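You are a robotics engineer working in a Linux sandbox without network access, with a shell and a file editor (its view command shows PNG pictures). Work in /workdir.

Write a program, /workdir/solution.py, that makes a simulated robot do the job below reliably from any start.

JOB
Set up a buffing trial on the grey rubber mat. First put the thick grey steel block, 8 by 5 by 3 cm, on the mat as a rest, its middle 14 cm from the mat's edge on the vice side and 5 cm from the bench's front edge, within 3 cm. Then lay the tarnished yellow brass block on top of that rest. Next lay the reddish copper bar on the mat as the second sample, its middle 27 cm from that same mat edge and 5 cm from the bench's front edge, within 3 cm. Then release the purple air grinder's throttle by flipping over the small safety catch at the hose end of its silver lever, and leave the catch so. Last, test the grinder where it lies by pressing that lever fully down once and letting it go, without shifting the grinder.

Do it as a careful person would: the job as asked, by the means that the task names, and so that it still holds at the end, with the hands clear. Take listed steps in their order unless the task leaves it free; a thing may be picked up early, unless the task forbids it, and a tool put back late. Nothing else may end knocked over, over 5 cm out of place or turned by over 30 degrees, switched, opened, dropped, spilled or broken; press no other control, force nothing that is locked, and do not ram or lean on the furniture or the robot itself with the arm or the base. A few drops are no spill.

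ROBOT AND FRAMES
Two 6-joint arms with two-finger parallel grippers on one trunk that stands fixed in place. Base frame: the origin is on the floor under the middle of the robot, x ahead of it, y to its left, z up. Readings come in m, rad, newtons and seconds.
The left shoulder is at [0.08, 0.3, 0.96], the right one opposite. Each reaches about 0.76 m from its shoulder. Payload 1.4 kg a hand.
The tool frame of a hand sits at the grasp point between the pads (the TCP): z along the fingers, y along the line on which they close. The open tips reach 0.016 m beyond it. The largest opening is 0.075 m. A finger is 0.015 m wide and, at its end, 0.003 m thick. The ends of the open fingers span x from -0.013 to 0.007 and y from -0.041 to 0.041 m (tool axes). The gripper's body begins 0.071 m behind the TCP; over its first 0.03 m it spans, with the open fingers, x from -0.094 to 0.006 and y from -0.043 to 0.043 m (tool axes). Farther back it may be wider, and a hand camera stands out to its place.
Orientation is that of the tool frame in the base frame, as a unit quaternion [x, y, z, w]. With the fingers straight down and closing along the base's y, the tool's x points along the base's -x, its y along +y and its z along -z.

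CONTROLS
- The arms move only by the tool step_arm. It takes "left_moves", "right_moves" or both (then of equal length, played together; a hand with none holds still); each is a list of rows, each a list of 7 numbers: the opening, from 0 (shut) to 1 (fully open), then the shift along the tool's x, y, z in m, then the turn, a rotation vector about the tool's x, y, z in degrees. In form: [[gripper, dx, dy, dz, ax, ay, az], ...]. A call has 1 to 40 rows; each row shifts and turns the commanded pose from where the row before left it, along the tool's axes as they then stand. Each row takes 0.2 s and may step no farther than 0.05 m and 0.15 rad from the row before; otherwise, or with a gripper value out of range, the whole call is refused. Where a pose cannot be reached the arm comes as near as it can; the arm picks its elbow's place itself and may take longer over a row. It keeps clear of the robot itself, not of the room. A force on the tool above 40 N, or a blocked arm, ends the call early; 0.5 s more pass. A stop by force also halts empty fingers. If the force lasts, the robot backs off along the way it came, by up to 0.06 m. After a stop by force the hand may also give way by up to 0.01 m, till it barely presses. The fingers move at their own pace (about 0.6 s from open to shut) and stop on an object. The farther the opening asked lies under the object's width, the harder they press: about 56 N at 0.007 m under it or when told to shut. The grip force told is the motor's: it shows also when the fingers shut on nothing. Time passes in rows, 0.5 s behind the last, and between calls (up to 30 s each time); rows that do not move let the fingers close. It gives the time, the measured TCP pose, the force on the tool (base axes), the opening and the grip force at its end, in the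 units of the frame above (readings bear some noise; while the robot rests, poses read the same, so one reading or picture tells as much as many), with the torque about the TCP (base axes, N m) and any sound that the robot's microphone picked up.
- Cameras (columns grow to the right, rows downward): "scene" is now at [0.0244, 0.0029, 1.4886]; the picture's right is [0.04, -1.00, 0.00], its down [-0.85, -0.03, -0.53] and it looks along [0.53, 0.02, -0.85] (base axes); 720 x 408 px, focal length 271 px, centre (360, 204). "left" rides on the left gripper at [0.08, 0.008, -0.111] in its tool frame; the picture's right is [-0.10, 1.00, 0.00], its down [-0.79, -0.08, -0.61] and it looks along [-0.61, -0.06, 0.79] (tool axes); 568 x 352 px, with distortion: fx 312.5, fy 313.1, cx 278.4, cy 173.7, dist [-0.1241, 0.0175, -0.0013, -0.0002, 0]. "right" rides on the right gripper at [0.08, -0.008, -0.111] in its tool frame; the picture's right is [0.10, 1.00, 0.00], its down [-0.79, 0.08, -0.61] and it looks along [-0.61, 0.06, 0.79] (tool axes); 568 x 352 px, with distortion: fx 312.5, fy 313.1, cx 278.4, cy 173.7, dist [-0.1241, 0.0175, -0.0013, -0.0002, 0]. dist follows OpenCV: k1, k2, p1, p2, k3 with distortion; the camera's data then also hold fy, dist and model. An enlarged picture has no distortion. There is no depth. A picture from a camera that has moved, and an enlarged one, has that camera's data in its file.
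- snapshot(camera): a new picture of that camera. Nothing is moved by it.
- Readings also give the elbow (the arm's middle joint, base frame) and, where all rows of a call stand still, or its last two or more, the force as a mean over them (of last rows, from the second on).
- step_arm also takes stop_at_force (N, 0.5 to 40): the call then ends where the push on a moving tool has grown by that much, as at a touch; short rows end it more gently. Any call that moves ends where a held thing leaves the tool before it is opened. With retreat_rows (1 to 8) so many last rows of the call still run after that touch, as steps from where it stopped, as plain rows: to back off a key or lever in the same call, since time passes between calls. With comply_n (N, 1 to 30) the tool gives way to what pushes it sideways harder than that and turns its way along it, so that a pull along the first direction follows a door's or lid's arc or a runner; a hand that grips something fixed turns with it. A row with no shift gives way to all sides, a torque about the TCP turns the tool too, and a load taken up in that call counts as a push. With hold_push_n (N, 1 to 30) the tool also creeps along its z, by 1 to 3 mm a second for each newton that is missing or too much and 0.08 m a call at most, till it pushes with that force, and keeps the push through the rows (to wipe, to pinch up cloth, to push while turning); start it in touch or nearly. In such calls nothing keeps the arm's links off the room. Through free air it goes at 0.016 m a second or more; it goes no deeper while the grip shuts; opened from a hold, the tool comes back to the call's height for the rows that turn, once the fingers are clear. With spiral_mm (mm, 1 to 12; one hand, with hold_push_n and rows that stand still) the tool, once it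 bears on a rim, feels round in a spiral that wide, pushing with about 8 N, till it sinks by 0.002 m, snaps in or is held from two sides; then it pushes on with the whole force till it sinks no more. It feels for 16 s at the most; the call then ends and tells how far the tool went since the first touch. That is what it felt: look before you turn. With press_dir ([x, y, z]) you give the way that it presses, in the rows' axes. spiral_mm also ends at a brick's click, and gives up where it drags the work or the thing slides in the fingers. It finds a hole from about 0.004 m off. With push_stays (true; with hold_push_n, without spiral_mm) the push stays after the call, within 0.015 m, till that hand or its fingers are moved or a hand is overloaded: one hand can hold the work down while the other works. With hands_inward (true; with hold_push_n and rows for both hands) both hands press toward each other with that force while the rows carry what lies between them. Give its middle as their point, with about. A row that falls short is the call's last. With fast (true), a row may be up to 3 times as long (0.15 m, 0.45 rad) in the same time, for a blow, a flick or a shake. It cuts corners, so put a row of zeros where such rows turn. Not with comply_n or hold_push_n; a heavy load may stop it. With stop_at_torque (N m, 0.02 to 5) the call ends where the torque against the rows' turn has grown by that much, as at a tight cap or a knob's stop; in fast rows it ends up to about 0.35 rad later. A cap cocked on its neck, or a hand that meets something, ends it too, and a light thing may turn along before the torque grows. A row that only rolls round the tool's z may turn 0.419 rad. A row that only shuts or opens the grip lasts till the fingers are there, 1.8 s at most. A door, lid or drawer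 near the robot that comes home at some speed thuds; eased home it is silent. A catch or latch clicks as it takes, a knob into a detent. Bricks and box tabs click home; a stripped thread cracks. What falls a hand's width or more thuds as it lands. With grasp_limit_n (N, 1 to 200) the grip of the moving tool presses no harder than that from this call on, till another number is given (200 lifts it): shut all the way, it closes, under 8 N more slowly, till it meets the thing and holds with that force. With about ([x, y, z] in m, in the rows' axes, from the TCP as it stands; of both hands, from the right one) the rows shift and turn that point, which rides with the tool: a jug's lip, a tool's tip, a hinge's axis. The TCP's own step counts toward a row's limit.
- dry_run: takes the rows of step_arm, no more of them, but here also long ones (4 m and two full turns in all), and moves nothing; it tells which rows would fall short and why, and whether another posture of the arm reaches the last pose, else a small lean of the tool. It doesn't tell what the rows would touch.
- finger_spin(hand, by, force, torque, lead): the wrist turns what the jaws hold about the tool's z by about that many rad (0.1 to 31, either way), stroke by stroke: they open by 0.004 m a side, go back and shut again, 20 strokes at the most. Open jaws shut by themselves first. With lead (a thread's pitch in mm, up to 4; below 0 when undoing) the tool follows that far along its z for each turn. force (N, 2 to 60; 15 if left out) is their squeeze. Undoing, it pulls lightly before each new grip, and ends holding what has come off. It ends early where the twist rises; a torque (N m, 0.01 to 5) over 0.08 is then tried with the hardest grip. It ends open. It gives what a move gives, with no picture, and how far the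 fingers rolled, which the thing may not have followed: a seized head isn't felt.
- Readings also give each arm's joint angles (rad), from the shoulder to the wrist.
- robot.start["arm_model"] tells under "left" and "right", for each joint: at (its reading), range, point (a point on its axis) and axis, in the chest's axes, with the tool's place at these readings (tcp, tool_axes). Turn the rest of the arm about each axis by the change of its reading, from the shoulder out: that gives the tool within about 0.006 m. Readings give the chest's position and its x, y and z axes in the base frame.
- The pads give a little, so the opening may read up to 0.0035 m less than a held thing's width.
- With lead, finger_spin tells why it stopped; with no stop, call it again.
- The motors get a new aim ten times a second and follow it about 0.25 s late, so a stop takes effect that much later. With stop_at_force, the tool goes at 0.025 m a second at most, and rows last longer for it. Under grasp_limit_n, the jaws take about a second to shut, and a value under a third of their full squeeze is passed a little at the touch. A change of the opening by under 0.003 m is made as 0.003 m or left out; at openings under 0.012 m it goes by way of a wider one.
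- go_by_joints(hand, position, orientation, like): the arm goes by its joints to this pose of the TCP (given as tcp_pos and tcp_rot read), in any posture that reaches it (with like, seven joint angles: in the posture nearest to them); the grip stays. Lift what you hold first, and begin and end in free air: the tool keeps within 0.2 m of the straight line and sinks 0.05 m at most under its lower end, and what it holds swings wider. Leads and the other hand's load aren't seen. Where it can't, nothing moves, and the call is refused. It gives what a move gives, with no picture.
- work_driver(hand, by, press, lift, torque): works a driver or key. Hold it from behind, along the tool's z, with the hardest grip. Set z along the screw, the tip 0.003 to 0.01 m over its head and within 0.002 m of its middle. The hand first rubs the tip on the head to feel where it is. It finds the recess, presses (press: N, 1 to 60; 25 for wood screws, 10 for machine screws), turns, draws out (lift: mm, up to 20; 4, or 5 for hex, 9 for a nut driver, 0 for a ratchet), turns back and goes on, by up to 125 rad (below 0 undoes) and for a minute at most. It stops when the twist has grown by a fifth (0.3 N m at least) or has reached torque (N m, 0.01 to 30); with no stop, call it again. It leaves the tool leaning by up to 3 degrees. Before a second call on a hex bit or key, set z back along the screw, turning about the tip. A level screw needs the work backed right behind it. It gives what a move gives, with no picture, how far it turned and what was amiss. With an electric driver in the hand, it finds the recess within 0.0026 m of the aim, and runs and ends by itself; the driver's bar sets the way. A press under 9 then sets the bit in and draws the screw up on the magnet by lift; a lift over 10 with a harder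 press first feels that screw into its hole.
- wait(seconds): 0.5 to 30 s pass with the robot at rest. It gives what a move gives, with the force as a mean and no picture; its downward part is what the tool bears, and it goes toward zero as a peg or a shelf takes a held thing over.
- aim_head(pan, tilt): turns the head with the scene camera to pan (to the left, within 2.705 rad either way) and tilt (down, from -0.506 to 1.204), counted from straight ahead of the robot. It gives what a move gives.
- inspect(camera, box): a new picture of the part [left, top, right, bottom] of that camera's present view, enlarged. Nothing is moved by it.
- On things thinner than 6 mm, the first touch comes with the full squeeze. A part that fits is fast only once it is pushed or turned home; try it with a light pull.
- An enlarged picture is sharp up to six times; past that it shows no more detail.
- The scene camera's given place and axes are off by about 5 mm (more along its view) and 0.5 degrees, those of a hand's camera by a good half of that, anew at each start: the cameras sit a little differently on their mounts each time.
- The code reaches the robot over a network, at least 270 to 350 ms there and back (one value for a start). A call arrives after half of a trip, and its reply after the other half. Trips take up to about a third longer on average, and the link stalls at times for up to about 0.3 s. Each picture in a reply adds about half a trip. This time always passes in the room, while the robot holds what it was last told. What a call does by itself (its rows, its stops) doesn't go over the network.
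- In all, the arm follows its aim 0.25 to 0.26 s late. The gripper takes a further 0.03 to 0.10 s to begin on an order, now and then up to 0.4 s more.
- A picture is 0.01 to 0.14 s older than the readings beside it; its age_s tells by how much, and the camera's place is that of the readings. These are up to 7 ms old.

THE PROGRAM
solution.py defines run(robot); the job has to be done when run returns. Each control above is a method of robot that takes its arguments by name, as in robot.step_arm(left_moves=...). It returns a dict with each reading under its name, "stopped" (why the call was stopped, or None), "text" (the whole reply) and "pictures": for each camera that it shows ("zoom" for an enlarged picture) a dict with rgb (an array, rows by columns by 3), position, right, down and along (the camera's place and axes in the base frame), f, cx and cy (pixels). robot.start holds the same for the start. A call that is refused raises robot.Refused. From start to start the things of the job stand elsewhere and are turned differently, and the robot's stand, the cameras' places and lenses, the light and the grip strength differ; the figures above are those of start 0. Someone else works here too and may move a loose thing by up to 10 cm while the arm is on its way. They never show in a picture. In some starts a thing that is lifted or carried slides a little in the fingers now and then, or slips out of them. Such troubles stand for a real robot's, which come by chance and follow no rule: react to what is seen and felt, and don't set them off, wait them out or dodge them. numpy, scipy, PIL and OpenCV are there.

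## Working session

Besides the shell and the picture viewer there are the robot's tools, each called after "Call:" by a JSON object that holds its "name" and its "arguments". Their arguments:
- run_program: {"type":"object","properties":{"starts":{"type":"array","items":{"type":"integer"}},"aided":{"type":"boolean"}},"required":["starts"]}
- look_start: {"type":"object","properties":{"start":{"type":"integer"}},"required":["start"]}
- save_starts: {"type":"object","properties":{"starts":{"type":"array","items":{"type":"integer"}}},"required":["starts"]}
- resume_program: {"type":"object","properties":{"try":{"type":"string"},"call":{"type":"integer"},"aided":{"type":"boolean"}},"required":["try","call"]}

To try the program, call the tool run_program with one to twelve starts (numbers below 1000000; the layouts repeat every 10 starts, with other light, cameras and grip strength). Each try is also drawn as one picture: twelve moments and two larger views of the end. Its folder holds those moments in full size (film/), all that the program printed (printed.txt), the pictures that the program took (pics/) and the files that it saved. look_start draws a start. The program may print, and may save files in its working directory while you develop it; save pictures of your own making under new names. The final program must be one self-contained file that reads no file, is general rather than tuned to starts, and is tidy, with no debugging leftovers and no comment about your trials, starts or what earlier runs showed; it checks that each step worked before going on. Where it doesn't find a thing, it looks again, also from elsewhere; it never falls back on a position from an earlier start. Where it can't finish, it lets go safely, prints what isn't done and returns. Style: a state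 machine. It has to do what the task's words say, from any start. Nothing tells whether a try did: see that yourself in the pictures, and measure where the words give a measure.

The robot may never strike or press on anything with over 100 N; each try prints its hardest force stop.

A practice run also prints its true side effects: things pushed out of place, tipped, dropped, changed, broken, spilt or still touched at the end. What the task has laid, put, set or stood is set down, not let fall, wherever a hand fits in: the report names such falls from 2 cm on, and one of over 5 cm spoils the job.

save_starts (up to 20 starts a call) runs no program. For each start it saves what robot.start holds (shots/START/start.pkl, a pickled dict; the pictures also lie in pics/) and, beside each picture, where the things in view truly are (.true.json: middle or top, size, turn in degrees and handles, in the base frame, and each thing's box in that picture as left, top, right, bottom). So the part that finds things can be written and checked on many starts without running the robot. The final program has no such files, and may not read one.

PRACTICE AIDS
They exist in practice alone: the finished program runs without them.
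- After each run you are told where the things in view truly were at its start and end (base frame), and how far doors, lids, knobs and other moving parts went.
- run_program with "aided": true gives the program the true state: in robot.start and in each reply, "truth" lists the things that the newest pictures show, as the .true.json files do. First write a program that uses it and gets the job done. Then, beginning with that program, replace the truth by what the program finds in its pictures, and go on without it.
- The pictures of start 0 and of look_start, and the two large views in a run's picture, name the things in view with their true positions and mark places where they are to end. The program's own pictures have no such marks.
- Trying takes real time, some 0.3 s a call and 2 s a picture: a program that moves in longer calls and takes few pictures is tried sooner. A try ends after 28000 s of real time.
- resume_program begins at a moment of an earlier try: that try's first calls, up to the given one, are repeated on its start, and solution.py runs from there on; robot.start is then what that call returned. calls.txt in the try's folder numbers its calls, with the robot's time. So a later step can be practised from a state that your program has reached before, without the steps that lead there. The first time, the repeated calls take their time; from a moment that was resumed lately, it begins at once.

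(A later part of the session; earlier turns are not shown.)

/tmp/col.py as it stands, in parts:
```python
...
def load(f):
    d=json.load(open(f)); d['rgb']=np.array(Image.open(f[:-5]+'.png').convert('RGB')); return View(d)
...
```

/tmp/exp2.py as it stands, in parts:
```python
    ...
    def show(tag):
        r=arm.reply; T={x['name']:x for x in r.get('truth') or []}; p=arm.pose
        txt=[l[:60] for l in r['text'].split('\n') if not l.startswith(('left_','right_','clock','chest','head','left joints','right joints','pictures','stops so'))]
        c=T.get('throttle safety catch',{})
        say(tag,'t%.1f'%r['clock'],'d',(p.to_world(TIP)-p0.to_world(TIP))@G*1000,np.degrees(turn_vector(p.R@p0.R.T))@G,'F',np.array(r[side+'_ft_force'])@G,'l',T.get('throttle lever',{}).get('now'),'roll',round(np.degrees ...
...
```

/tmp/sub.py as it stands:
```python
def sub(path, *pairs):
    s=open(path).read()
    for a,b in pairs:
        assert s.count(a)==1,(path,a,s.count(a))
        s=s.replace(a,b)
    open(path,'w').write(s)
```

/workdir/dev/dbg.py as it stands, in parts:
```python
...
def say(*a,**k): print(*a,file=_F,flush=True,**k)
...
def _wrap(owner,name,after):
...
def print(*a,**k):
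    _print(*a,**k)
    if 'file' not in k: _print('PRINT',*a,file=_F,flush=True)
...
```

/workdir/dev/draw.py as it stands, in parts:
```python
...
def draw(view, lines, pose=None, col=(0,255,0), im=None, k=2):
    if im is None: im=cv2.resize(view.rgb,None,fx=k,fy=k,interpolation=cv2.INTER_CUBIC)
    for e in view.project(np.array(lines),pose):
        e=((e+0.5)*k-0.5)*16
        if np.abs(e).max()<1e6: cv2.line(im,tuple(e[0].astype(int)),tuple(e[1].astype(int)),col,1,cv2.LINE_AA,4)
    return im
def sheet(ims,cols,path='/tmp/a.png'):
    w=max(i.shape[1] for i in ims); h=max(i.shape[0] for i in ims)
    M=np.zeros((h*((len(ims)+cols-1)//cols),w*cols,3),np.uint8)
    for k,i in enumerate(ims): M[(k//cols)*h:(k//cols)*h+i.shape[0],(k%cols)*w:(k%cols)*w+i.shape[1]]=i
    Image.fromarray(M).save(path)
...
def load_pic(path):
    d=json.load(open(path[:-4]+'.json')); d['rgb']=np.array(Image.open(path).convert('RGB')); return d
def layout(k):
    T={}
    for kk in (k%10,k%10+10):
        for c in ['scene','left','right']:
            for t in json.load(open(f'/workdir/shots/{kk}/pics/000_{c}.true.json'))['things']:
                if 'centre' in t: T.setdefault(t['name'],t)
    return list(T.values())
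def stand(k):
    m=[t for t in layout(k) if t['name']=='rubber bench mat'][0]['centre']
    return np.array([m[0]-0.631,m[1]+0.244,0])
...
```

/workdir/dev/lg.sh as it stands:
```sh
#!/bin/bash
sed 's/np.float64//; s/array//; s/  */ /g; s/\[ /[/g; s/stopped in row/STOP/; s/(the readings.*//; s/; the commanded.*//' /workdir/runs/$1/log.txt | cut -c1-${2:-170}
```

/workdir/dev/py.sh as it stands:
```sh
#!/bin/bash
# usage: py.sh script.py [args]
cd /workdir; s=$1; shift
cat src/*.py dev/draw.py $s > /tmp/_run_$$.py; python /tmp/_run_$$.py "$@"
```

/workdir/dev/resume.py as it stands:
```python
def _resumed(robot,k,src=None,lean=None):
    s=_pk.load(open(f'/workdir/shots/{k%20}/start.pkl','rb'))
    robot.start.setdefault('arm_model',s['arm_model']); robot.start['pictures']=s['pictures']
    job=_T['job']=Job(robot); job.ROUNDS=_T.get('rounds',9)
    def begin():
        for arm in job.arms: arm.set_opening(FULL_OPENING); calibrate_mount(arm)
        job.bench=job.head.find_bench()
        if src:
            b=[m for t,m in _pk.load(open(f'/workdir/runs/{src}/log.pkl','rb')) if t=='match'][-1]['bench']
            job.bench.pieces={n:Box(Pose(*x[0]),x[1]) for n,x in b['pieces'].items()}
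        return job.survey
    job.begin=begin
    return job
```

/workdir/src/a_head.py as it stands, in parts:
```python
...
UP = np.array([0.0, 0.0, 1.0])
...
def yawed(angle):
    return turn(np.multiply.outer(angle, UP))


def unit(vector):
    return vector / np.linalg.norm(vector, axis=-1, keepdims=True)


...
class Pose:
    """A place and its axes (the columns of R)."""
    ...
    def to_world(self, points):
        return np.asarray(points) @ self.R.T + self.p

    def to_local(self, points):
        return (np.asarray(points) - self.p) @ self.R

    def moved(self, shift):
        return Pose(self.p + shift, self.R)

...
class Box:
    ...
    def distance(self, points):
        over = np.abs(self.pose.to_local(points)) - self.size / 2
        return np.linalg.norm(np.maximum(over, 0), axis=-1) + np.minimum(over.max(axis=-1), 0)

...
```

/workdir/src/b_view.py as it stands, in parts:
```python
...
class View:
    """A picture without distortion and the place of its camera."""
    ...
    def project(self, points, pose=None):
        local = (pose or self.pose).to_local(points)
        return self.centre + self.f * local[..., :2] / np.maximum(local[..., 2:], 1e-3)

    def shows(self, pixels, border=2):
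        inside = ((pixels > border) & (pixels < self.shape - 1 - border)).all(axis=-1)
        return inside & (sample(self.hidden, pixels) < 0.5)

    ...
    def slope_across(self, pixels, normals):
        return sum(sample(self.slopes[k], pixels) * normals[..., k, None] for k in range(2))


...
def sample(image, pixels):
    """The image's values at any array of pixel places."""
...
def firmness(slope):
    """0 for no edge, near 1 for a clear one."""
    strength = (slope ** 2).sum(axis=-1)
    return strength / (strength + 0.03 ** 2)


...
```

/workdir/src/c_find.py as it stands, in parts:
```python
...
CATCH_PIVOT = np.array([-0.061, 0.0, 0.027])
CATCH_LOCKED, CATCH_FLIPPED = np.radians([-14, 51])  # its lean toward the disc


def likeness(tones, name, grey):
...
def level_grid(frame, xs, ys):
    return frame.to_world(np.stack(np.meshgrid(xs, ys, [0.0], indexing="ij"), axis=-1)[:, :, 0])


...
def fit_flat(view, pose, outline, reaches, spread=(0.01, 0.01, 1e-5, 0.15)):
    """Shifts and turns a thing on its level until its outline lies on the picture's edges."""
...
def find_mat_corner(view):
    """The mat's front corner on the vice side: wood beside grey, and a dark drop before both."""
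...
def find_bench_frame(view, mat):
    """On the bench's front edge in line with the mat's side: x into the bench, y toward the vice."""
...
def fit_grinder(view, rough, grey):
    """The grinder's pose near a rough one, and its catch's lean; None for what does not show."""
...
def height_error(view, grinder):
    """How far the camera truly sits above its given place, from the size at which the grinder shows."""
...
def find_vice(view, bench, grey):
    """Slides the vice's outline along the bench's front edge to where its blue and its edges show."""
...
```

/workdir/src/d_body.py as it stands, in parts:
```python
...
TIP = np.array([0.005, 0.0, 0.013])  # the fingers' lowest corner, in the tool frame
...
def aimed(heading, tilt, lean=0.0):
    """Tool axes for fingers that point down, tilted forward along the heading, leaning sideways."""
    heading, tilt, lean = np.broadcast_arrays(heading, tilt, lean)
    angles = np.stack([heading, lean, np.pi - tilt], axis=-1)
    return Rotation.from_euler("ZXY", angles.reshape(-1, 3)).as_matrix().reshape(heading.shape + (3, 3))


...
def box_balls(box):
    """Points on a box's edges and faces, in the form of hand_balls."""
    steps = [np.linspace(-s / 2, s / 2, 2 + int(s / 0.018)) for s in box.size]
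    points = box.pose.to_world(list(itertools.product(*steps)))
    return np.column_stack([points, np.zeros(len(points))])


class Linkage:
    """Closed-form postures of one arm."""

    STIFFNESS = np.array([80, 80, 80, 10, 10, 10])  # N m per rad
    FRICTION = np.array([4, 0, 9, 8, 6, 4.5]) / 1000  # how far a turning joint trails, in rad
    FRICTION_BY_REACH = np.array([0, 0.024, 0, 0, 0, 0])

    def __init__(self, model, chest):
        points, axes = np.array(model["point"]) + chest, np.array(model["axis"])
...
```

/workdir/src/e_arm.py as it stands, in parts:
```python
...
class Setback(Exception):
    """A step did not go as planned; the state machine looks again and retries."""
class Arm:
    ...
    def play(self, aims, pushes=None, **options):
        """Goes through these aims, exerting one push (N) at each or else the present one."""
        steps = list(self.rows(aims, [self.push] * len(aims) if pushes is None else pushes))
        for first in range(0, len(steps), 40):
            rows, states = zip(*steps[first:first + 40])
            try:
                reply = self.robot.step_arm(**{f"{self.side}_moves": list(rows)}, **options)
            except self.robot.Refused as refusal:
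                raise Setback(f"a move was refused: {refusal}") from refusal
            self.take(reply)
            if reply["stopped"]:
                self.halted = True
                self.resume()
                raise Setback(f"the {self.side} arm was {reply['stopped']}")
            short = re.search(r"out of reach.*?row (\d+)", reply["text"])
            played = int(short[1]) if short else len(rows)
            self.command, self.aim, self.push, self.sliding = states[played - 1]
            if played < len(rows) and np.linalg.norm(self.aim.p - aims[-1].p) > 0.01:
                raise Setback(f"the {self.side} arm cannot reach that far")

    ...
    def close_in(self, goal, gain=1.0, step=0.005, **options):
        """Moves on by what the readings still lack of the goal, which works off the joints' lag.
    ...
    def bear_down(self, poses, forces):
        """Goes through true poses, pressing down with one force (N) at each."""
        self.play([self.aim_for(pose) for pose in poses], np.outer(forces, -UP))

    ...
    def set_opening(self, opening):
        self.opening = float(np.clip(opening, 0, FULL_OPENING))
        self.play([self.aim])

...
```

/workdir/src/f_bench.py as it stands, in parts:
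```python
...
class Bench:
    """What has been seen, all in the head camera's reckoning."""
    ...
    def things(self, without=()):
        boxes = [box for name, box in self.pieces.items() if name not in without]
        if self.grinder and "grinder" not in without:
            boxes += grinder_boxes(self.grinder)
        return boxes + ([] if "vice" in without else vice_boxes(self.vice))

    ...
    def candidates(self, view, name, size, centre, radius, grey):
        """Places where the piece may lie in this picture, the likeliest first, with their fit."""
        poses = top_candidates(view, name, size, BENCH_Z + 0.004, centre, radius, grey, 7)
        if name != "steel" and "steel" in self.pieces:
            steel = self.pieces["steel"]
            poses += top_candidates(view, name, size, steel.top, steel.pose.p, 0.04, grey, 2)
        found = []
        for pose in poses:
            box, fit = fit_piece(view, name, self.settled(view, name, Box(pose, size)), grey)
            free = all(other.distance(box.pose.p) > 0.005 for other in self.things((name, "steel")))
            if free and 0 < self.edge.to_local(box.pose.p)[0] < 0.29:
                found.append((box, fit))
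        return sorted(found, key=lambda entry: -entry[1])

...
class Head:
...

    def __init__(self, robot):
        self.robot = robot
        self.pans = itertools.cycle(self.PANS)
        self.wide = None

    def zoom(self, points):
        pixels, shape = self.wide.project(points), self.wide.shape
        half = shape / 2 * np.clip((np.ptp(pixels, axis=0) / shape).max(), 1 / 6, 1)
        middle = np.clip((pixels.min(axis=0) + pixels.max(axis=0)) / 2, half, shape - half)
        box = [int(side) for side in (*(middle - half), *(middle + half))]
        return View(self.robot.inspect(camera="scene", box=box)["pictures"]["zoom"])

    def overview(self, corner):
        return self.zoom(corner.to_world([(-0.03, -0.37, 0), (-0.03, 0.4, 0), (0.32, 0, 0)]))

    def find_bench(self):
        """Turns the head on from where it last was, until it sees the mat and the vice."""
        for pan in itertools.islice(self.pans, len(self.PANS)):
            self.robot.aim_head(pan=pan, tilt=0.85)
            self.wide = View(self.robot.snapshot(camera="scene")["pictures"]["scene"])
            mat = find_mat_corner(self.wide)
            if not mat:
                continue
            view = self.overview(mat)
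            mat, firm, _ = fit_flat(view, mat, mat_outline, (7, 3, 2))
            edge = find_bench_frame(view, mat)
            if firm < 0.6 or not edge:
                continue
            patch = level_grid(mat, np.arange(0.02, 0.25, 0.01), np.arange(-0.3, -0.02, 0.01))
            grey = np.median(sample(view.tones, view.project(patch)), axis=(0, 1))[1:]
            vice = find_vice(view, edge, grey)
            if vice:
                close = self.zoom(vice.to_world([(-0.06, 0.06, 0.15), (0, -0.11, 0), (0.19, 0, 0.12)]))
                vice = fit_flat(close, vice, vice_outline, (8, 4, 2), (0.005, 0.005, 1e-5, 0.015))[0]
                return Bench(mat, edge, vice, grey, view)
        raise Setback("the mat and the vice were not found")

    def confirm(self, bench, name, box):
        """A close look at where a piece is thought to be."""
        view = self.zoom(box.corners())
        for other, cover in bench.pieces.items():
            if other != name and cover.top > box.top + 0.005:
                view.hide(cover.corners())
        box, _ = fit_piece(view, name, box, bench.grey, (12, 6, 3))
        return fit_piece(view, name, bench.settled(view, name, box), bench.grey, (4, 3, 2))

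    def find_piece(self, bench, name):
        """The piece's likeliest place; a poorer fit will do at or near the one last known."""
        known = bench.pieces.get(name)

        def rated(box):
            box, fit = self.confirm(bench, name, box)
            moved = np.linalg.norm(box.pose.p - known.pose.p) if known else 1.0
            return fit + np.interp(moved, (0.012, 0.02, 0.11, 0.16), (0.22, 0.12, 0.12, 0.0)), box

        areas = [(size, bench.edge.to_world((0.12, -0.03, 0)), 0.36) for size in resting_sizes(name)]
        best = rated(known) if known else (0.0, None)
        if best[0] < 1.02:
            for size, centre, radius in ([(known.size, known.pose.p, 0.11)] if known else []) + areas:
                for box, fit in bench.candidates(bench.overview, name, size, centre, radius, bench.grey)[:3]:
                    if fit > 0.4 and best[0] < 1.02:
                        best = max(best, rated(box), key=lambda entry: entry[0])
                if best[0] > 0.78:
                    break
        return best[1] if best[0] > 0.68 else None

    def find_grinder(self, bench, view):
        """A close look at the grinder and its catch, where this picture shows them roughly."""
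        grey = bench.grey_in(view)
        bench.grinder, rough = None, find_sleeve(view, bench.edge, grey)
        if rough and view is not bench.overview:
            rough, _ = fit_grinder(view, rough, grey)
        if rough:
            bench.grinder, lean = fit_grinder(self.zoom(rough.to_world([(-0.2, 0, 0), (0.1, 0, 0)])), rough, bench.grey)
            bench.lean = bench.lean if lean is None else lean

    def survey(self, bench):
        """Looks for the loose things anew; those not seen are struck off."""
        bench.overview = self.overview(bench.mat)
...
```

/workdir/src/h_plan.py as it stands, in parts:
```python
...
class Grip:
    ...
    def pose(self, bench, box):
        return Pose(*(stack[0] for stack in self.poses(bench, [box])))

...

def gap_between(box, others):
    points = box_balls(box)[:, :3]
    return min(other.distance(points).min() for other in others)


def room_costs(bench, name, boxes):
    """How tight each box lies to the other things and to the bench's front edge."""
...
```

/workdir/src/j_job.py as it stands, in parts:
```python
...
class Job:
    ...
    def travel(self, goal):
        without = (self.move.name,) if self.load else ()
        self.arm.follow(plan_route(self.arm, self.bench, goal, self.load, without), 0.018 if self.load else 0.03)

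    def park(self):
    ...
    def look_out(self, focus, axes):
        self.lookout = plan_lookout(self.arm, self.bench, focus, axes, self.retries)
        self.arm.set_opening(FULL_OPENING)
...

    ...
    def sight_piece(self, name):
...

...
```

View /tmp/a.png

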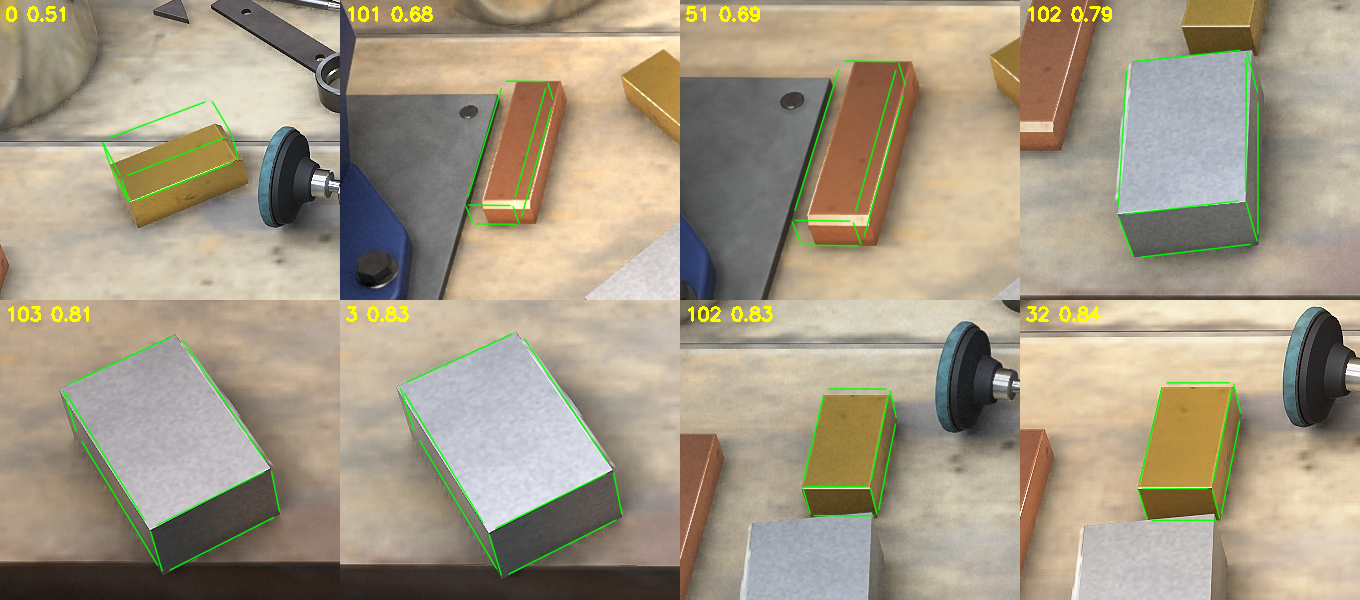

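```bash
cd /workdir && PYTHONPATH=/tmp python - <<'E'
from sub import sub
s=open('src/f_bench.py').read()
a=s.index('    def __init__(self, robot):\n        self.robot = robot\n        self.pans'); b=s.index('    def confirm(self')
s=s[:a]+'''    def __init__(self, robot):
        self.robot = robot
        self.pans = itertools.cycle(self.PANS)
        self.height = 0.0  # how far the camera truly sits above its given place
        self.wide = None

    def view(self, picture):
        view = View(picture)
        view.pose = view.pose.moved(self.height * UP)
        return view

    def zoom(self, points):
        pixels, shape = self.wide.project(points), self.wide.shape
        half = shape / 2 * np.clip((np.ptp(pixels, axis=0) / shape).max(), 1 / 4, 1)
        middle = np.clip((pixels.min(axis=0) + pixels.max(axis=0)) / 2, half, shape - half)
        box = [int(side) for side in (*(middle - half), *(middle + half))]
        return self.view(self.robot.inspect(camera="scene", box=box)["pictures"]["zoom"])

    def overview(self, corner):
        return self.zoom(corner.to_world([(-0.03, -0.37, 0), (-0.03, 0.4, 0), (0.32, 0, 0)]))

    def read_bench(self):
        """The bench as it shows from here; None unless the mat and the vice are in view."""
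        self.wide = self.view(self.robot.snapshot(camera="scene")["pictures"]["scene"])
        mat = find_mat_corner(self.wide)
        if not mat:
            return None
        view = self.overview(mat)
        mat, firm, _ = fit_flat(view, mat, mat_outline, (7, 3, 2))
        edge = find_bench_frame(view, mat)
        if firm < 0.6 or not edge:
            return None
        patch = level_grid(mat, np.arange(0.02, 0.25, 0.01), np.arange(-0.3, -0.02, 0.01))
        grey = np.median(sample(view.tones, view.project(patch)), axis=(0, 1))[1:]
        vice = find_vice(view, edge, grey)
        if not vice:
            return None
        close = self.zoom(vice.to_world([(-0.06, 0.06, 0.15), (0, -0.11, 0), (0.19, 0, 0.12)]))
        vice = fit_flat(close, vice, vice_outline, (8, 4, 2), (0.005, 0.005, 1e-5, 0.015))[0]
        return Bench(mat, edge, vice, grey, view)

    def find_bench(self):
        """Turns the head on from where it last was, until it sees the bench. That is read a second
        time once the grinder has shown the camera's true height, which sets the scale of all things."""
        for pan in itertools.islice(self.pans, len(self.PANS)):
            self.robot.aim_head(pan=pan, tilt=0.85)
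            bench = self.read_bench()
            if bench:
                close = self.find_grinder(bench, bench.overview)
                if bench.grinder:
                    self.height += height_error(close, bench.grinder)
                    bench = self.read_bench()
            if bench:
                return bench
        raise Setback("the mat and the vice were not found")

'''+s[b:]
open('src/f_bench.py','w').write(s)
sub('src/f_bench.py',
('''        """A close look at the grinder and its catch, where this picture shows them roughly."""''',
 '''        """Takes and gives a close look at the grinder and its catch, where this picture shows them roughly."""'''),
('''        if rough:
            bench.grinder, lean = fit_grinder(self.zoom(rough.to_world([(-0.2, 0, 0), (0.1, 0, 0)])), rough, bench.grey)
            bench.lean = bench.lean if lean is None else lean
''','''        if rough:
            view = self.zoom(rough.to_world([(-0.2, 0, 0), (0.1, 0, 0)]))
            bench.grinder, lean = fit_grinder(view, rough, bench.grey)
            bench.lean = bench.lean if lean is None else lean
        return view
'''),
('''            free = all(other.distance(box.pose.p) > 0.005 for other in self.things((name, "steel")))
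            if free and 0 < self.edge.to_local(box.pose.p)[0] < 0.29:''',
'''            free = gap_between(box, self.things((name, "steel"))) > -0.009
            if free and 0.008 < self.edge.to_local(box.pose.p)[0] < 0.36:'''),
('''bench.edge.to_world((0.12, -0.03, 0)), 0.36)''','''bench.edge.to_world((0.14, -0.03, 0)), 0.38)'''))
s=open('src/h_plan.py').read()
g='''def gap_between(box, others):
    points = box_balls(box)[:, :3]
    return min(other.distance(points).min() for other in others)


'''
assert g in s
open('src/h_plan.py','w').write(s.replace(g,''))
sub('src/d_body.py',('class Linkage:',g+'class Linkage:'))
E
grep -n "" runs/050_start100/calls.txt | sed -n 55,80p | cut -d: -f2 | sed 's/ s / /; s/step_arm/S/; s/inspect/I/; s/wait/W/' | tr '\n' ';'
cat >> dev/dbg.py <<'E'
_wrap(None,'height_error',lambda r,t,*a: say('HEIGHT %.1f'%(r*1000)))
E
cat > /tmp/e1.py <<'E'
def experiment(robot):
    job=_resumed(robot,100); job.begin(); job.head.survey(job.bench); b=job.bench; arm=job.arm=job.arms[0]
    _T['watch']='tarnished brass block'
    for force,hook in ((5,0),(9,0)):
        box=b.pieces['brass']; spot=box.pose.p+0.01*UP
        R=aimed(np.radians(5),np.radians(45)); contact=Pose(spot-R@TIP,R)
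        job.look_out(spot,R); job.sight_piece('brass'); arm.set_opening(0.004)
        spot=b.pieces['brass'].pose.p+0.01*UP; contact=Pose(spot-R@TIP,R)
        job.travel(contact.moved(0.035*UP)); job.sight_piece('brass')
        spot=b.pieces['brass'].pose.p+0.01*UP; contact=Pose(spot-R@TIP,R)
        arm.close_in(contact.moved(0.01*UP)); arm.close_in(contact.moved(0.003*UP))
        path=[contact.moved(s*np.array([-0.045,0,0])) for s in np.linspace(0,1,14)]
        arm.bear_down([path[0]]*5+path+[path[-1]]*8,np.r_[np.linspace(1,force,5),[force]*14,np.linspace(force,0,8)])
        arm.close_in(arm.pose.moved(0.03*UP))
        job.park(); job.arm=arm; job.head.survey(b)
E
dev/build.sh dev/trace.py dev/resume.py /tmp/e1.py
```

```text
55 112.8 W;56 113.2 I;57 118.5 S;58 121.1 S;59 122.5 W;60 122.9 I;61 126.2 S;62 128.3 S;63 135.4 S;64 135.8 I;65 136.4 I;66 137.9 I;67 138.6 I;68 139.2 I;69 147.6 S;70 153.8 S;71 155.2 W;72 155.6 I;73 164.3 S;74 166.1 S;75 167.5 W;76 167.8 I;77 170.5 S;78 172.6 S;79 174.1 S;80 175.1 S;
```

Call:
{"name": "resume_program", "arguments": {"try": "050_start100", "call": 63, "aided": true}}

```text
start 100: the program ran to its end; ended at 249 s after 63 calls; force stops 0; side effects: none; picture: runs/054_start100/film.png
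truly, at the start (base frame, m): rough steel block middle [0.453, 0.228, 0.895], turned -55.0 degrees; rubber bench mat top [0.475, -0.16, 0.888], turned -90.0 degrees; tarnished brass block middle [0.605, 0.217, 0.89], turned 121.0 degrees; tarnished copper bar middle [0.508, 0.307, 0.888], turned 0.0 degrees; throttle lever middle [0.551, 0.001, 0.942], turned to -0.0 degrees (shut 0.0, open 10.0); vice handle middle [0.274, 0.438, 0.933], turned to -39.4 degrees (shut 0.0, open 360.0); vice jaw middle [0.368, 0.438, 0.955], slid to -0.0004 (shut -0.036, open 0.07); vice tommy bar middle [0.271, 0.48, 0.882], slid to -0.0 (shut 0.0, open 0.132); air hose coupler middle [0.53, -0.097, 0.908], turned -12.0 degrees; fine buffing disc middle [0.585, 0.157, 0.909], turned -12.0 degrees; grinder spindle middle [0.581, 0.136, 0.909], turned to 0.0 degrees (shut 0.0, open 360.0); coupler locking sleeve middle [0.534, -0.076, 0.908], slid to -0.0 (shut 0.0, open 0.005); rubber bench mat middle [0.631, -0.244, 0.884], turned -91.0 degrees; lamp power switch middle [0.379, 0.0, 0.767], turned to 14.0 degrees (shut -14.0, open 14.0); air die grinder middle [0.552, 0.007, 0.912], turned -12.0 degrees; stainless rag can middle [0.7, 0.34, 0.971], turned -90.0 degrees
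truly, at the end (base frame, m): rough steel block middle [0.445, -0.026, 0.903], turned -75.0 degrees; rubber bench mat top [0.475, -0.16, 0.888], turned -90.0 degrees; tarnished brass block middle [0.673, 0.242, 0.89], turned 116.0 degrees; tarnished copper bar middle [0.508, 0.307, 0.888], turned 0.0 degrees; throttle lever middle [0.551, 0.001, 0.942], turned to -0.0 degrees (shut 0.0, open 10.0); vice handle middle [0.274, 0.438, 0.933], turned to -39.4 degrees (shut 0.0, open 360.0); vice tommy bar middle [0.271, 0.48, 0.882], slid to -0.0 (shut 0.0, open 0.132); aluminium workpiece middle [0.38, 0.435, 1.023], turned -90.0 degrees; vice jaw middle [0.368, 0.438, 0.955], slid to -0.0004 (shut -0.036, open 0.07)
truly, parts that move: throttle lever turns from 0 (shut) to 10 (open) degrees: -0 at the start, -0 to -0 on the way, -0 at the end; vice handle turns from 0 (shut) to 360 (open) degrees: -39.4 at the start, -39.4 to -39.4 on the way, -39.4 at the end; vice jaw slides from -36 (shut) to 70 (open) mm: -0.4 at the start, -0.4 to -0.4 on the way, -0.4 at the end; vice tommy bar slides from 0 (shut) to 132 (open) mm: -0 at the start, -0 to -0 on the way, -0 at the end; grinder spindle turns from 0 (shut) to 360 (open) degrees: 0 at the start, 0 to 0 on the way, 0 at the end; coupler locking sleeve slides from 0 (shut) to 5 (open) mm: -0 at the start, -0 to -0 on the way, -0 at the end; lamp power switch turns from -14 (shut) to 14 (open) degrees: 14 at the start, 14 to 14 on the way, 14 at the end; throttle safety catch turns from 0 (shut) to 65 (open) degrees: -0 at the start, -0 to -0 on the way, -0 at the end
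```

```bash
cd /workdir && dev/lg.sh $(ls runs | tail -1) 190 | grep -v confirm
```

```text
 t136.7 l set_opening<begin n1 p[191.6 488.7 1059.2] lag[0.5 -0.4 0. ][0. 0. 0.] w74.9 
MOUNT d01 left None [-2.7 -1.8 4.5]
 t140.0 r set_opening<begin n1 p[191.6 -492.3 1061.3] lag[0. 0. 0.][0. 0. 0.] w75.0 
MOUNT d02 right None [-1.7 0. -3.3]
HEIGHT 2.5
SURVEY d03 39s edge [400.9 109.8 880. ] -0.7 vice [1.2 321.1 -0. ] grinder (([158.6, -89.4, 29. ]), '77 roll -1 lean -12') steel[49. -141.7 23. ]-75 brass[280.4 129.4 10. ]-65 copper[106.8 1
 t168.1 l set_opening<look_out n1 p[191.8 489. 1059.5] lag[0.7 -0.1 0.3][0. 0. 0.] w74.9 T[680. 242. 890.]
 t173.9 l follow<travel n19 p[592. 228.8 999.9] lag[0.9 0.8 1.1][-0. 0.2 0. ] w74.9 T[680. 242. 890.]
MATCH d04 True firm 0.98 err [-2.2 -2.6 -6.7][-0.4 0.7 -0.4] step 7.5 0.9 seen 0.06
REFIND brass (([0.2, 0. , 0. ]), (-0.1), np.float64(0.94))
 t178.4 l set_opening<experiment n1 p[590.2 225.6 994. ] lag[1.3 0.2 1.9][-0. 0.1 0. ] w3.5 T[680. 242. 890.]
 t180.6 l follow<travel n5 p[678.5 235.3 949.9] lag[1.2 -0.2 2.2][-0.1 -0. -0.1] w3.5 T[680. 242. 890.]
MATCH d05 True firm 0.97 err [0.8 -7.3 -7.3][-1.1 0.6 -0.7] step 5.4 0.7 seen 0.50
REFIND brass (([0. , -0.5, 0. ]), (0.2), np.float64(0.93))
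 t185.7 l close_in<experiment n6 p[677.2 236.8 916.6] lag[1.1 1.5 -3.7][-0. 0.3 0.2] w3.5 T[680. 242. 890.]
 t187.1 l close_in<experiment n1 p[676.8 234.7 916.3] lag[0.6 1. -3.2][0.1 0.4 0.2] w3.5 T[680. 242. 890.]
 t193.5 l bear_down<experiment n27 p[631.1 234.4 906.6] lag[-1.1 -0.7 -6.2][0.1 0.9 0.1] w3.5 T[673. 242. 890.]
 t195.8 l close_in<experiment n7 p[633.6 233.7 940. ] lag[1.3 -1.3 -2.8][-0.1 0.5 0.2] w3.5 T[673. 242. 890.]
 t198.0 l follow<park n6 p[600.1 230.4 985.9] lag[1.4 -0.2 -1.8][-0.1 0.1 -0.2] w3.5 T[673. 242. 890.]
 t204.2 l follow<travel n20 p[199.3 487.6 1056. ] lag[0.9 1.1 1.7][-0.2 0.1 -0.1] w3.5 T[673. 242. 890.]
SURVEY d06 11s edge [400.9 109.8 880. ] -0.7 vice [1.2 321.1 -0. ] grinder (([158.6, -89.4, 29. ]), '78 roll -1 lean -12') steel[48.9 -141.7 23. ]-75 brass[273.9 129.3 10. ]-65 copper[106.7 
 t209.9 l set_opening<look_out n1 p[199. 487.8 1056.2] lag[0.6 1.3 1.9][-0.2 0.2 -0.1] w74.8 T[673. 242. 890.]
 t215.6 l follow<travel n19 p[595.5 229.8 1008.6] lag[0.6 0.9 1.2][-0.1 -0.2 -0.1] w74.8 T[673. 242. 890.]
MATCH d07 True firm 0.98 err [-1.2 -2.6 -4.2][-1. 1.4 0.5] step 4.4 1.4 seen 0.04
REFIND brass (([0.1, -0.2, 0. ]), (0.4), np.float64(0.96))
 t220.0 l set_opening<experiment n1 p[594.1 232.6 1011.9] lag[1. 0.7 1.7][0. 0. 0.1] w3.4 T[673. 242. 890.]
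 t222.2 l follow<travel n5 p[673.1 237.1 948.1] lag[2.3 1.8 0.3][0.2 -0. -0.2] w3.4 T[673. 242. 890.]
MATCH d08 True firm 0.98 err [2.7 -6.8 -7.2][-1. 1.3 0.1] step 4.7 0.3 seen 0.58
REFIND brass (([-0., -0., 0.]), (0.1), np.float64(0.95))
 t227.1 l close_in<experiment n5 p[670.1 234.8 920.9] lag[1.7 1.2 -1.3][0.1 0.3 -0.1] w3.4 T[673. 242. 890.]
 t228.6 l close_in<experiment n2 p[670.6 235. 916.1] lag[1.6 0.9 -0.9][-0. 0.1 -0. ] w3.4 T[673. 242. 890.]
 t234.9 l bear_down<experiment n27 p[624.5 235.2 903.4] lag[-1.2 -0.2 -9.4][0.1 0.9 0.3] w3.4 T[673. 242. 890.]
 t237.2 l close_in<experiment n7 p[627.4 234.9 939.7] lag[1.7 -0.4 -3. ][0. 0.3 0.2] w3.4 T[673. 242. 890.]
 t239.3 l follow<park n6 p[592.6 231.6 984.6] lag[0.2 -0. -2.7][-0.1 0.3 -0. ] w3.4 T[673. 242. 890.]
 t245.0 l follow<travel n19 p[203.6 488.5 1055.2] lag[-0.3 1. 0.4][0.1 -0.1 0.2] w3.4 T[673. 242. 890.]
SURVEY d09 12s edge [400.9 109.8 880. ] -0.7 vice [1.2 321.1 -0. ] grinder (([158.6, -89.4, 29. ]), '78 roll -1 lean -12') steel[48.9 -141.7 23. ]-75 brass[273.6 129.3 10. ]-65 copper[106.9 
```

```bash
cd /workdir && sed -n '/^def find_vice/,$p' src/c_find.py; cat > /tmp/t7.py <<'E'
np.set_printoptions(precision=0,suppress=True,linewidth=200)
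print([t for t in layout(0) if 'rag can' in t['name']])
rows=pickle.load(open('dev/overviews.pkl','rb')); ims=[]
for row in rows[:3]+rows[5:6]:
    v=View(load_pic(row['f'][:-5]+'.png')); c=np.array([0.7,0.34,0.88])+stand(row['k'])
    t=[t for t in layout(0) if 'rag can' in t['name']][0]; r=t['size'][0]/2
    a=np.linspace(0,2*np.pi,25); L=[]
    for z in (0,0.16):
        ring=c+np.column_stack([r*np.cos(a),r*np.sin(a),z+0*a]); L+=list(zip(ring,ring[1:]))[::2]
    ims.append(draw(v,L,k=2)[:330,100:800])
sheet(ims,2)
E
dev/py.sh /tmp/t7.py
```

```text
def find_vice(view, bench, grey):
    """Slides the vice's outline along the bench's front edge to where its blue and its edges show."""
    lines, weights = vice_outline(None)
    paint = np.array([(x, y, z) for x, z in ((-0.085, 0.115), (-0.1, 0.09)) for y in np.linspace(-0.045, 0.045, 7)]
                     + [(x, -0.047, z) for x in (0.09, 0.12, 0.15) for z in (0.05, 0.07, 0.09)])
    best = (0.0, None)
    for x, y in itertools.product(np.arange(-0.012, 0.013, 0.003), np.arange(0.15, 0.7, 0.002)):
        vice = bench.moved(bench.R @ (x, y, 0))
        blue = likeness(sample(view.tones, view.project(vice.to_world(paint))), "blue", grey).mean()
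        if blue > 0.15:
            firm, seen = edge_support(view, vice.to_world(lines), weights)
            best = max(best, (firm * seen * (0.5 + blue), vice), key=lambda entry: entry[0])
    return best[1] if best[0] > 0.3 else None

[{'name': 'stainless rag can', 'centre': [0.7, 0.34, 0.971], 'size': [0.117, 0.117, 0.182], 'yaw': -90.0, 'tilt': 0, 'foot_top_z': [0.88, 1.062], 'box': [227, 77, 285, 139]}]
```

View /tmp/a.png

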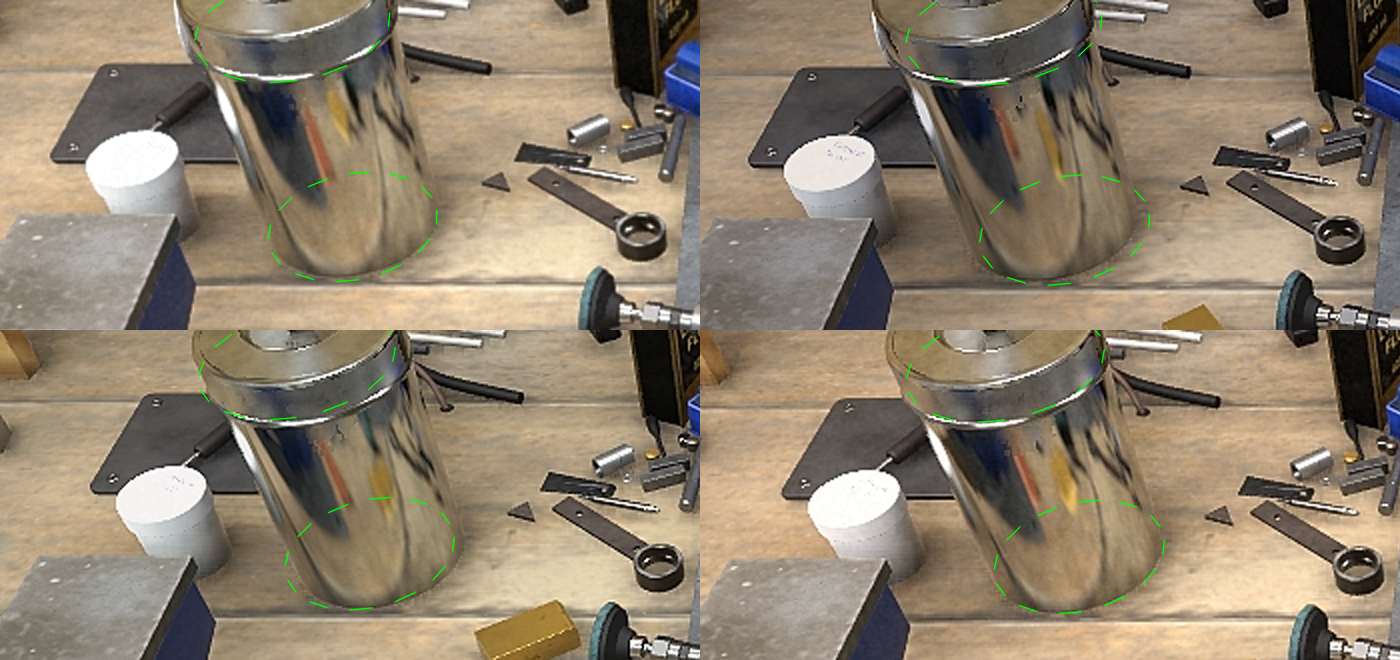

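```bash
cd /workdir && cat >> src/c_find.py <<'E'


def find_can(view, bench):
    """Boxes round the tall rag can, found by its flanks and the rims of its foot and lid; none if it does not show."""
    spots = level_grid(bench, np.arange(0.15, 0.45, 0.003), np.arange(-0.3, 0.5, 0.003)).reshape(-1, 3)
    facing = np.arctan2(*(view.pose.p - spots).T[1::-1])
    curves = [np.linspace((-1.2, z), (1.2, z), 16) for z in (0.0, 0.138, 0.162)]
    curves += [np.linspace((angle, 0.01), (angle, 0.13), 16) for angle in (-1.5, 1.5)]
    angles, heights = np.moveaxis(curves, 2, 0)
    angles = facing[:, None, None] + angles
    around = np.stack([np.cos(angles), np.sin(angles), 0 * angles], axis=-1)
    pixels = view.project(spots[:, None, None] + CAN_RADIUS * around + heights[..., None] * UP)
    normals = unit(np.gradient(pixels, axis=2))[..., ::-1] * (-1, 1)
    slopes = view.slope_across(pixels, normals) * view.shows(pixels)[..., None]
    score = firmness(slopes.reshape(len(spots), -1, 4, 3).mean(axis=2)).mean(axis=1)
    if score.max() < 0.4:
        return []
    size = np.array([2.08 * CAN_RADIUS, 0.86 * CAN_RADIUS, 0.18])
    return [Box(Pose(spots[score.argmax()] + UP * size[2] / 2, yawed(k * np.pi / 4)), size) for k in range(4)]
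E
PYTHONPATH=/tmp python - <<'E'
from sub import sub
sub('src/c_find.py',("CATCH_LOCKED, CATCH_FLIPPED = np.radians([-14, 51])  # its lean toward the disc\n","CATCH_LOCKED, CATCH_FLIPPED = np.radians([-14, 51])  # its lean toward the disc\nCAN_RADIUS = 0.056\n"))
E
cat > /tmp/t8.py <<'E'
np.set_printoptions(precision=0,suppress=True,linewidth=200)
import inspect
src=inspect.getsource(find_can).replace("    if score.max() < 0.4:","    far=np.linalg.norm(spots-spots[score.argmax()],axis=1)>0.04; print('%.2f %.2f'%(score.max(),score[far].max()),end=' ')\n    if score.max() < 0.0:"); exec(src)
for row in pickle.load(open('dev/overviews.pkl','rb')):
    v=View(load_pic(row['f'][:-5]+'.png')); edge=Pose(*row['edge']); t=time.time()
    b=find_can(v,edge); print(row['k'],edge.to_local(b[0].pose.p)[:2]*1000-(300,225),end=' | ')
print(time.time()-t)
E
dev/py.sh /tmp/t8.py
```

```text
0.77 0.70 106 [-6.  3.] | 0.79 0.66 103 [0. 3.] | 0.73 0.69 100 [24. 18.] | 0.73 0.72 109 [18.  9.] | 0.75 0.69 108 [-12.  -9.] | 0.74 0.72 107 [-12.  -3.] | 0.81 0.71 105 [-6. -3.] | 0.72 0.70 104 [-12.  -9.] | 0.75 0.73 102 [-9. -6.] | 0.73 0.71 101 [24.  9.] | 0.71 0.71 77 [24. 15.] | 0.76 0.66 76 [-9. -6.] | 0.71 0.66 74 [21. 12.] | 0.75 0.66 71 [-6. -3.] | 0.78 0.72 75 [-12.  -6.] | 0.78 0.68 73 [0. 0.] | 0.76 0.70 72 [-12.  -3.] | 0.77 0.72 61 [-15.  -6.] | 0.73 0.63 70 [3. 6.] | 0.75 0.74 69 [-15.  -9.] | 0.73 0.65 68 [-9.  0.] | 0.71 0.65 67 [-3. -3.] | 0.77 0.66 44 [3. 3.] | 0.74 0.70 32 [-15.  -6.] | 0.80 0.71 5 [-12.  -3.] | 0.73 0.64 0 [15. 12.] | 0.78 0.69 66 [-12.  -3.] | 0.80 0.69 65 [0. 0.] | 0.72 0.67 64 [3. 0.] | 0.76 0.71 63 [-15.  -6.] | 0.74 0.70 62 [-12.  -6.] | 0.76 0.71 59 [-12.  -6.] | 0.72 0.68 58 [0. 6.] | 0.71 0.67 57 [18. 12.] | 0.77 0.73 56 [-12.  -6.] | 0.76 0.68 51 [0.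 3.] | 0.73 0.70 50 [21. 18.] | 0.77 0.71 46 [-12.  -3.] | 0.75 0.66 31 [-6. -3.] | 0.78 0.68 3 [-3.  0.] | 0.73 0.69 21 [-12.  -3.] | 0.72 0.67 20 [24. 18.] | 0.78 0.67 23 [0. 3.] | 0.5251607894897461
```

```bash
cd /workdir && cat > /tmp/t9.py <<'E'
np.set_printoptions(precision=0,suppress=True,linewidth=250)
Z=pickle.load(open('dev/ztrue.pkl','rb')); P=[];Q=[]; hs=np.arange(-0.008,0.18,0.002); rs=np.arange(0.048,0.064,0.001)
for row,z in zip(pickle.load(open('dev/overviews.pkl','rb')),Z):
    v=View(load_pic(row['f'][:-5]+'.png')); edge=Pose(*row['edge']); h=-(z[0]+2)/1000
    ray=edge.p-v.pose.p; v.pose=v.pose.moved(h*UP); edge=edge.moved(-h*ray/ray[2]*(1,1,0))
    c=edge.to_world((0.2985,0.2285,0)); f=np.arctan2(*(v.pose.p-c)[1::-1])
    def sl(px):
        n=unit(np.gradient(px,axis=-2))[...,::-1]*(-1,1); return v.slope_across(px,n)*v.shows(px)[...,None]
    a=f+np.linspace(-1.1,1.1,24); px=v.project(c+0.056*np.stack([np.cos(a),np.sin(a),0*a],-1)+hs[:,None,None]*UP)
    P.append(sl(px)[...,0].mean(axis=1))
    q=[]
    for s in(-1.48,1.48):
        px=v.project(c+rs[:,None,None]*np.array([np.cos(f+s),np.sin(f+s),0])+np.linspace(0.01,0.12,24)[:,None]*UP); q.append(sl(px)[...,0].mean(axis=1))
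    Q.append(q)
P=np.array(P)*1000
print([(int(round(h*1000)),int(m)) for h,m in zip(hs,P.mean(0)) if h<0.012 or h>0.12]); print(rs*1000); print(np.mean(Q,0)*1000)
E
dev/py.sh /tmp/t9.py
```

```text
[(-8, 69), (-6, 54), (-4, 40), (-2, 40), (0, 34), (2, 9), (4, -15), (6, -29), (8, -34), (10, -34), (122, 25), (124, 26), (126, 26), (128, 25), (130, 24), (132, 22), (134, 21), (136, 18), (138, 14), (140, 10), (142, 7), (144, 1), (146, -6), (148, -15), (150, -30), (152, -68), (154, -135), (156, -105), (158, 29), (160, 83), (162, 40), (164, 12), (166, 10), (168, 10), (170, 7), (172, 1), (174, -5), (176, -13), (178, -25)]
[48. 49. 50. 51. 52. 53. 54. 55. 56. 57. 58. 59. 60. 61. 62. 63.]
[[-62. -50. -26.  -1.  18.  31.  34.  29.  20.  12.   6.   3.   2.   3.   5.   6.]
 [-35. -35. -29. -15.   1.  17.  30.  38.  38.  33.  25.  19.  16.  14.  11.   8.]]
```

```bash
cd /workdir && cat > /tmp/t8.py <<'E'
np.set_printoptions(precision=0,suppress=True,linewidth=200)
import inspect
base=inspect.getsource(find_can).replace("    if score.max() < 0.4:","    far=np.linalg.norm(spots-spots[score.argmax()],axis=1)>0.04; S.append((score.max(),score[far].max()))\n    if score.max() < 0.0:")
Z=pickle.load(open('dev/ztrue.pkl','rb')); V=[]
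for row,z in zip(pickle.load(open('dev/overviews.pkl','rb')),Z):
    v=View(load_pic(row['f'][:-5]+'.png')); edge=Pose(*row['edge']); h=-(z[0]+2)/1000
    ray=edge.p-v.pose.p; v.pose=v.pose.moved(h*UP); V.append((v,edge.moved(-h*ray/ray[2]*(1,1,0))))
for hs,sc in (("(0.0, 0.154, 0.16)","firmness(slopes.reshape(len(spots), -1, 4, 3).mean(axis=2)).mean(axis=1)"),
   ("(0.0, 0.154, 0.16)","firmness(slopes.reshape(len(spots), -1, 8, 3).mean(axis=2)).mean(axis=1)"),
   ("(0.0, 0.154, 0.16)","np.sqrt(np.linalg.norm(slopes.reshape(len(spots), -1, 8, 3).mean(axis=2),axis=-1)).mean(axis=1)"),
   ("(0.0, 0.154, 0.16)","np.sqrt(np.linalg.norm(slopes.mean(axis=2),axis=-1)).mean(axis=1)"),
   ):
    exec(base.replace("(0.0, 0.138, 0.162)",hs).replace("firmness(slopes.reshape(len(spots), -1, 4, 3).mean(axis=2)).mean(axis=1)",sc)); S=[]
    E=np.array([edge.to_local(find_can(v,edge)[0].pose.p)[:2]*1000-(298.5,228.5) for v,edge in V]); S=np.array(S)
    print(np.sort(np.linalg.norm(E,axis=1))[[10,21,-8,-5,-3,-2,-1]],'%.2f %.2f margin %.2f'%(S[:,0].min(),S[:,1].max(),(S[:,0]-S[:,1]).min()))
E
dev/py.sh /tmp/t8.py
```

```text
[ 4.  4.  7.  7.  7.  8. 10.] 0.72 0.72 margin 0.04
[2. 2. 4. 4. 7. 7. 7.] 0.71 0.73 margin 0.01
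[  2.   4.   4. 221. 224. 224. 282.] 0.27 0.30 margin 0.00
[217. 220. 277. 281. 281. 281. 282.] 0.28 0.30 margin 0.00
```

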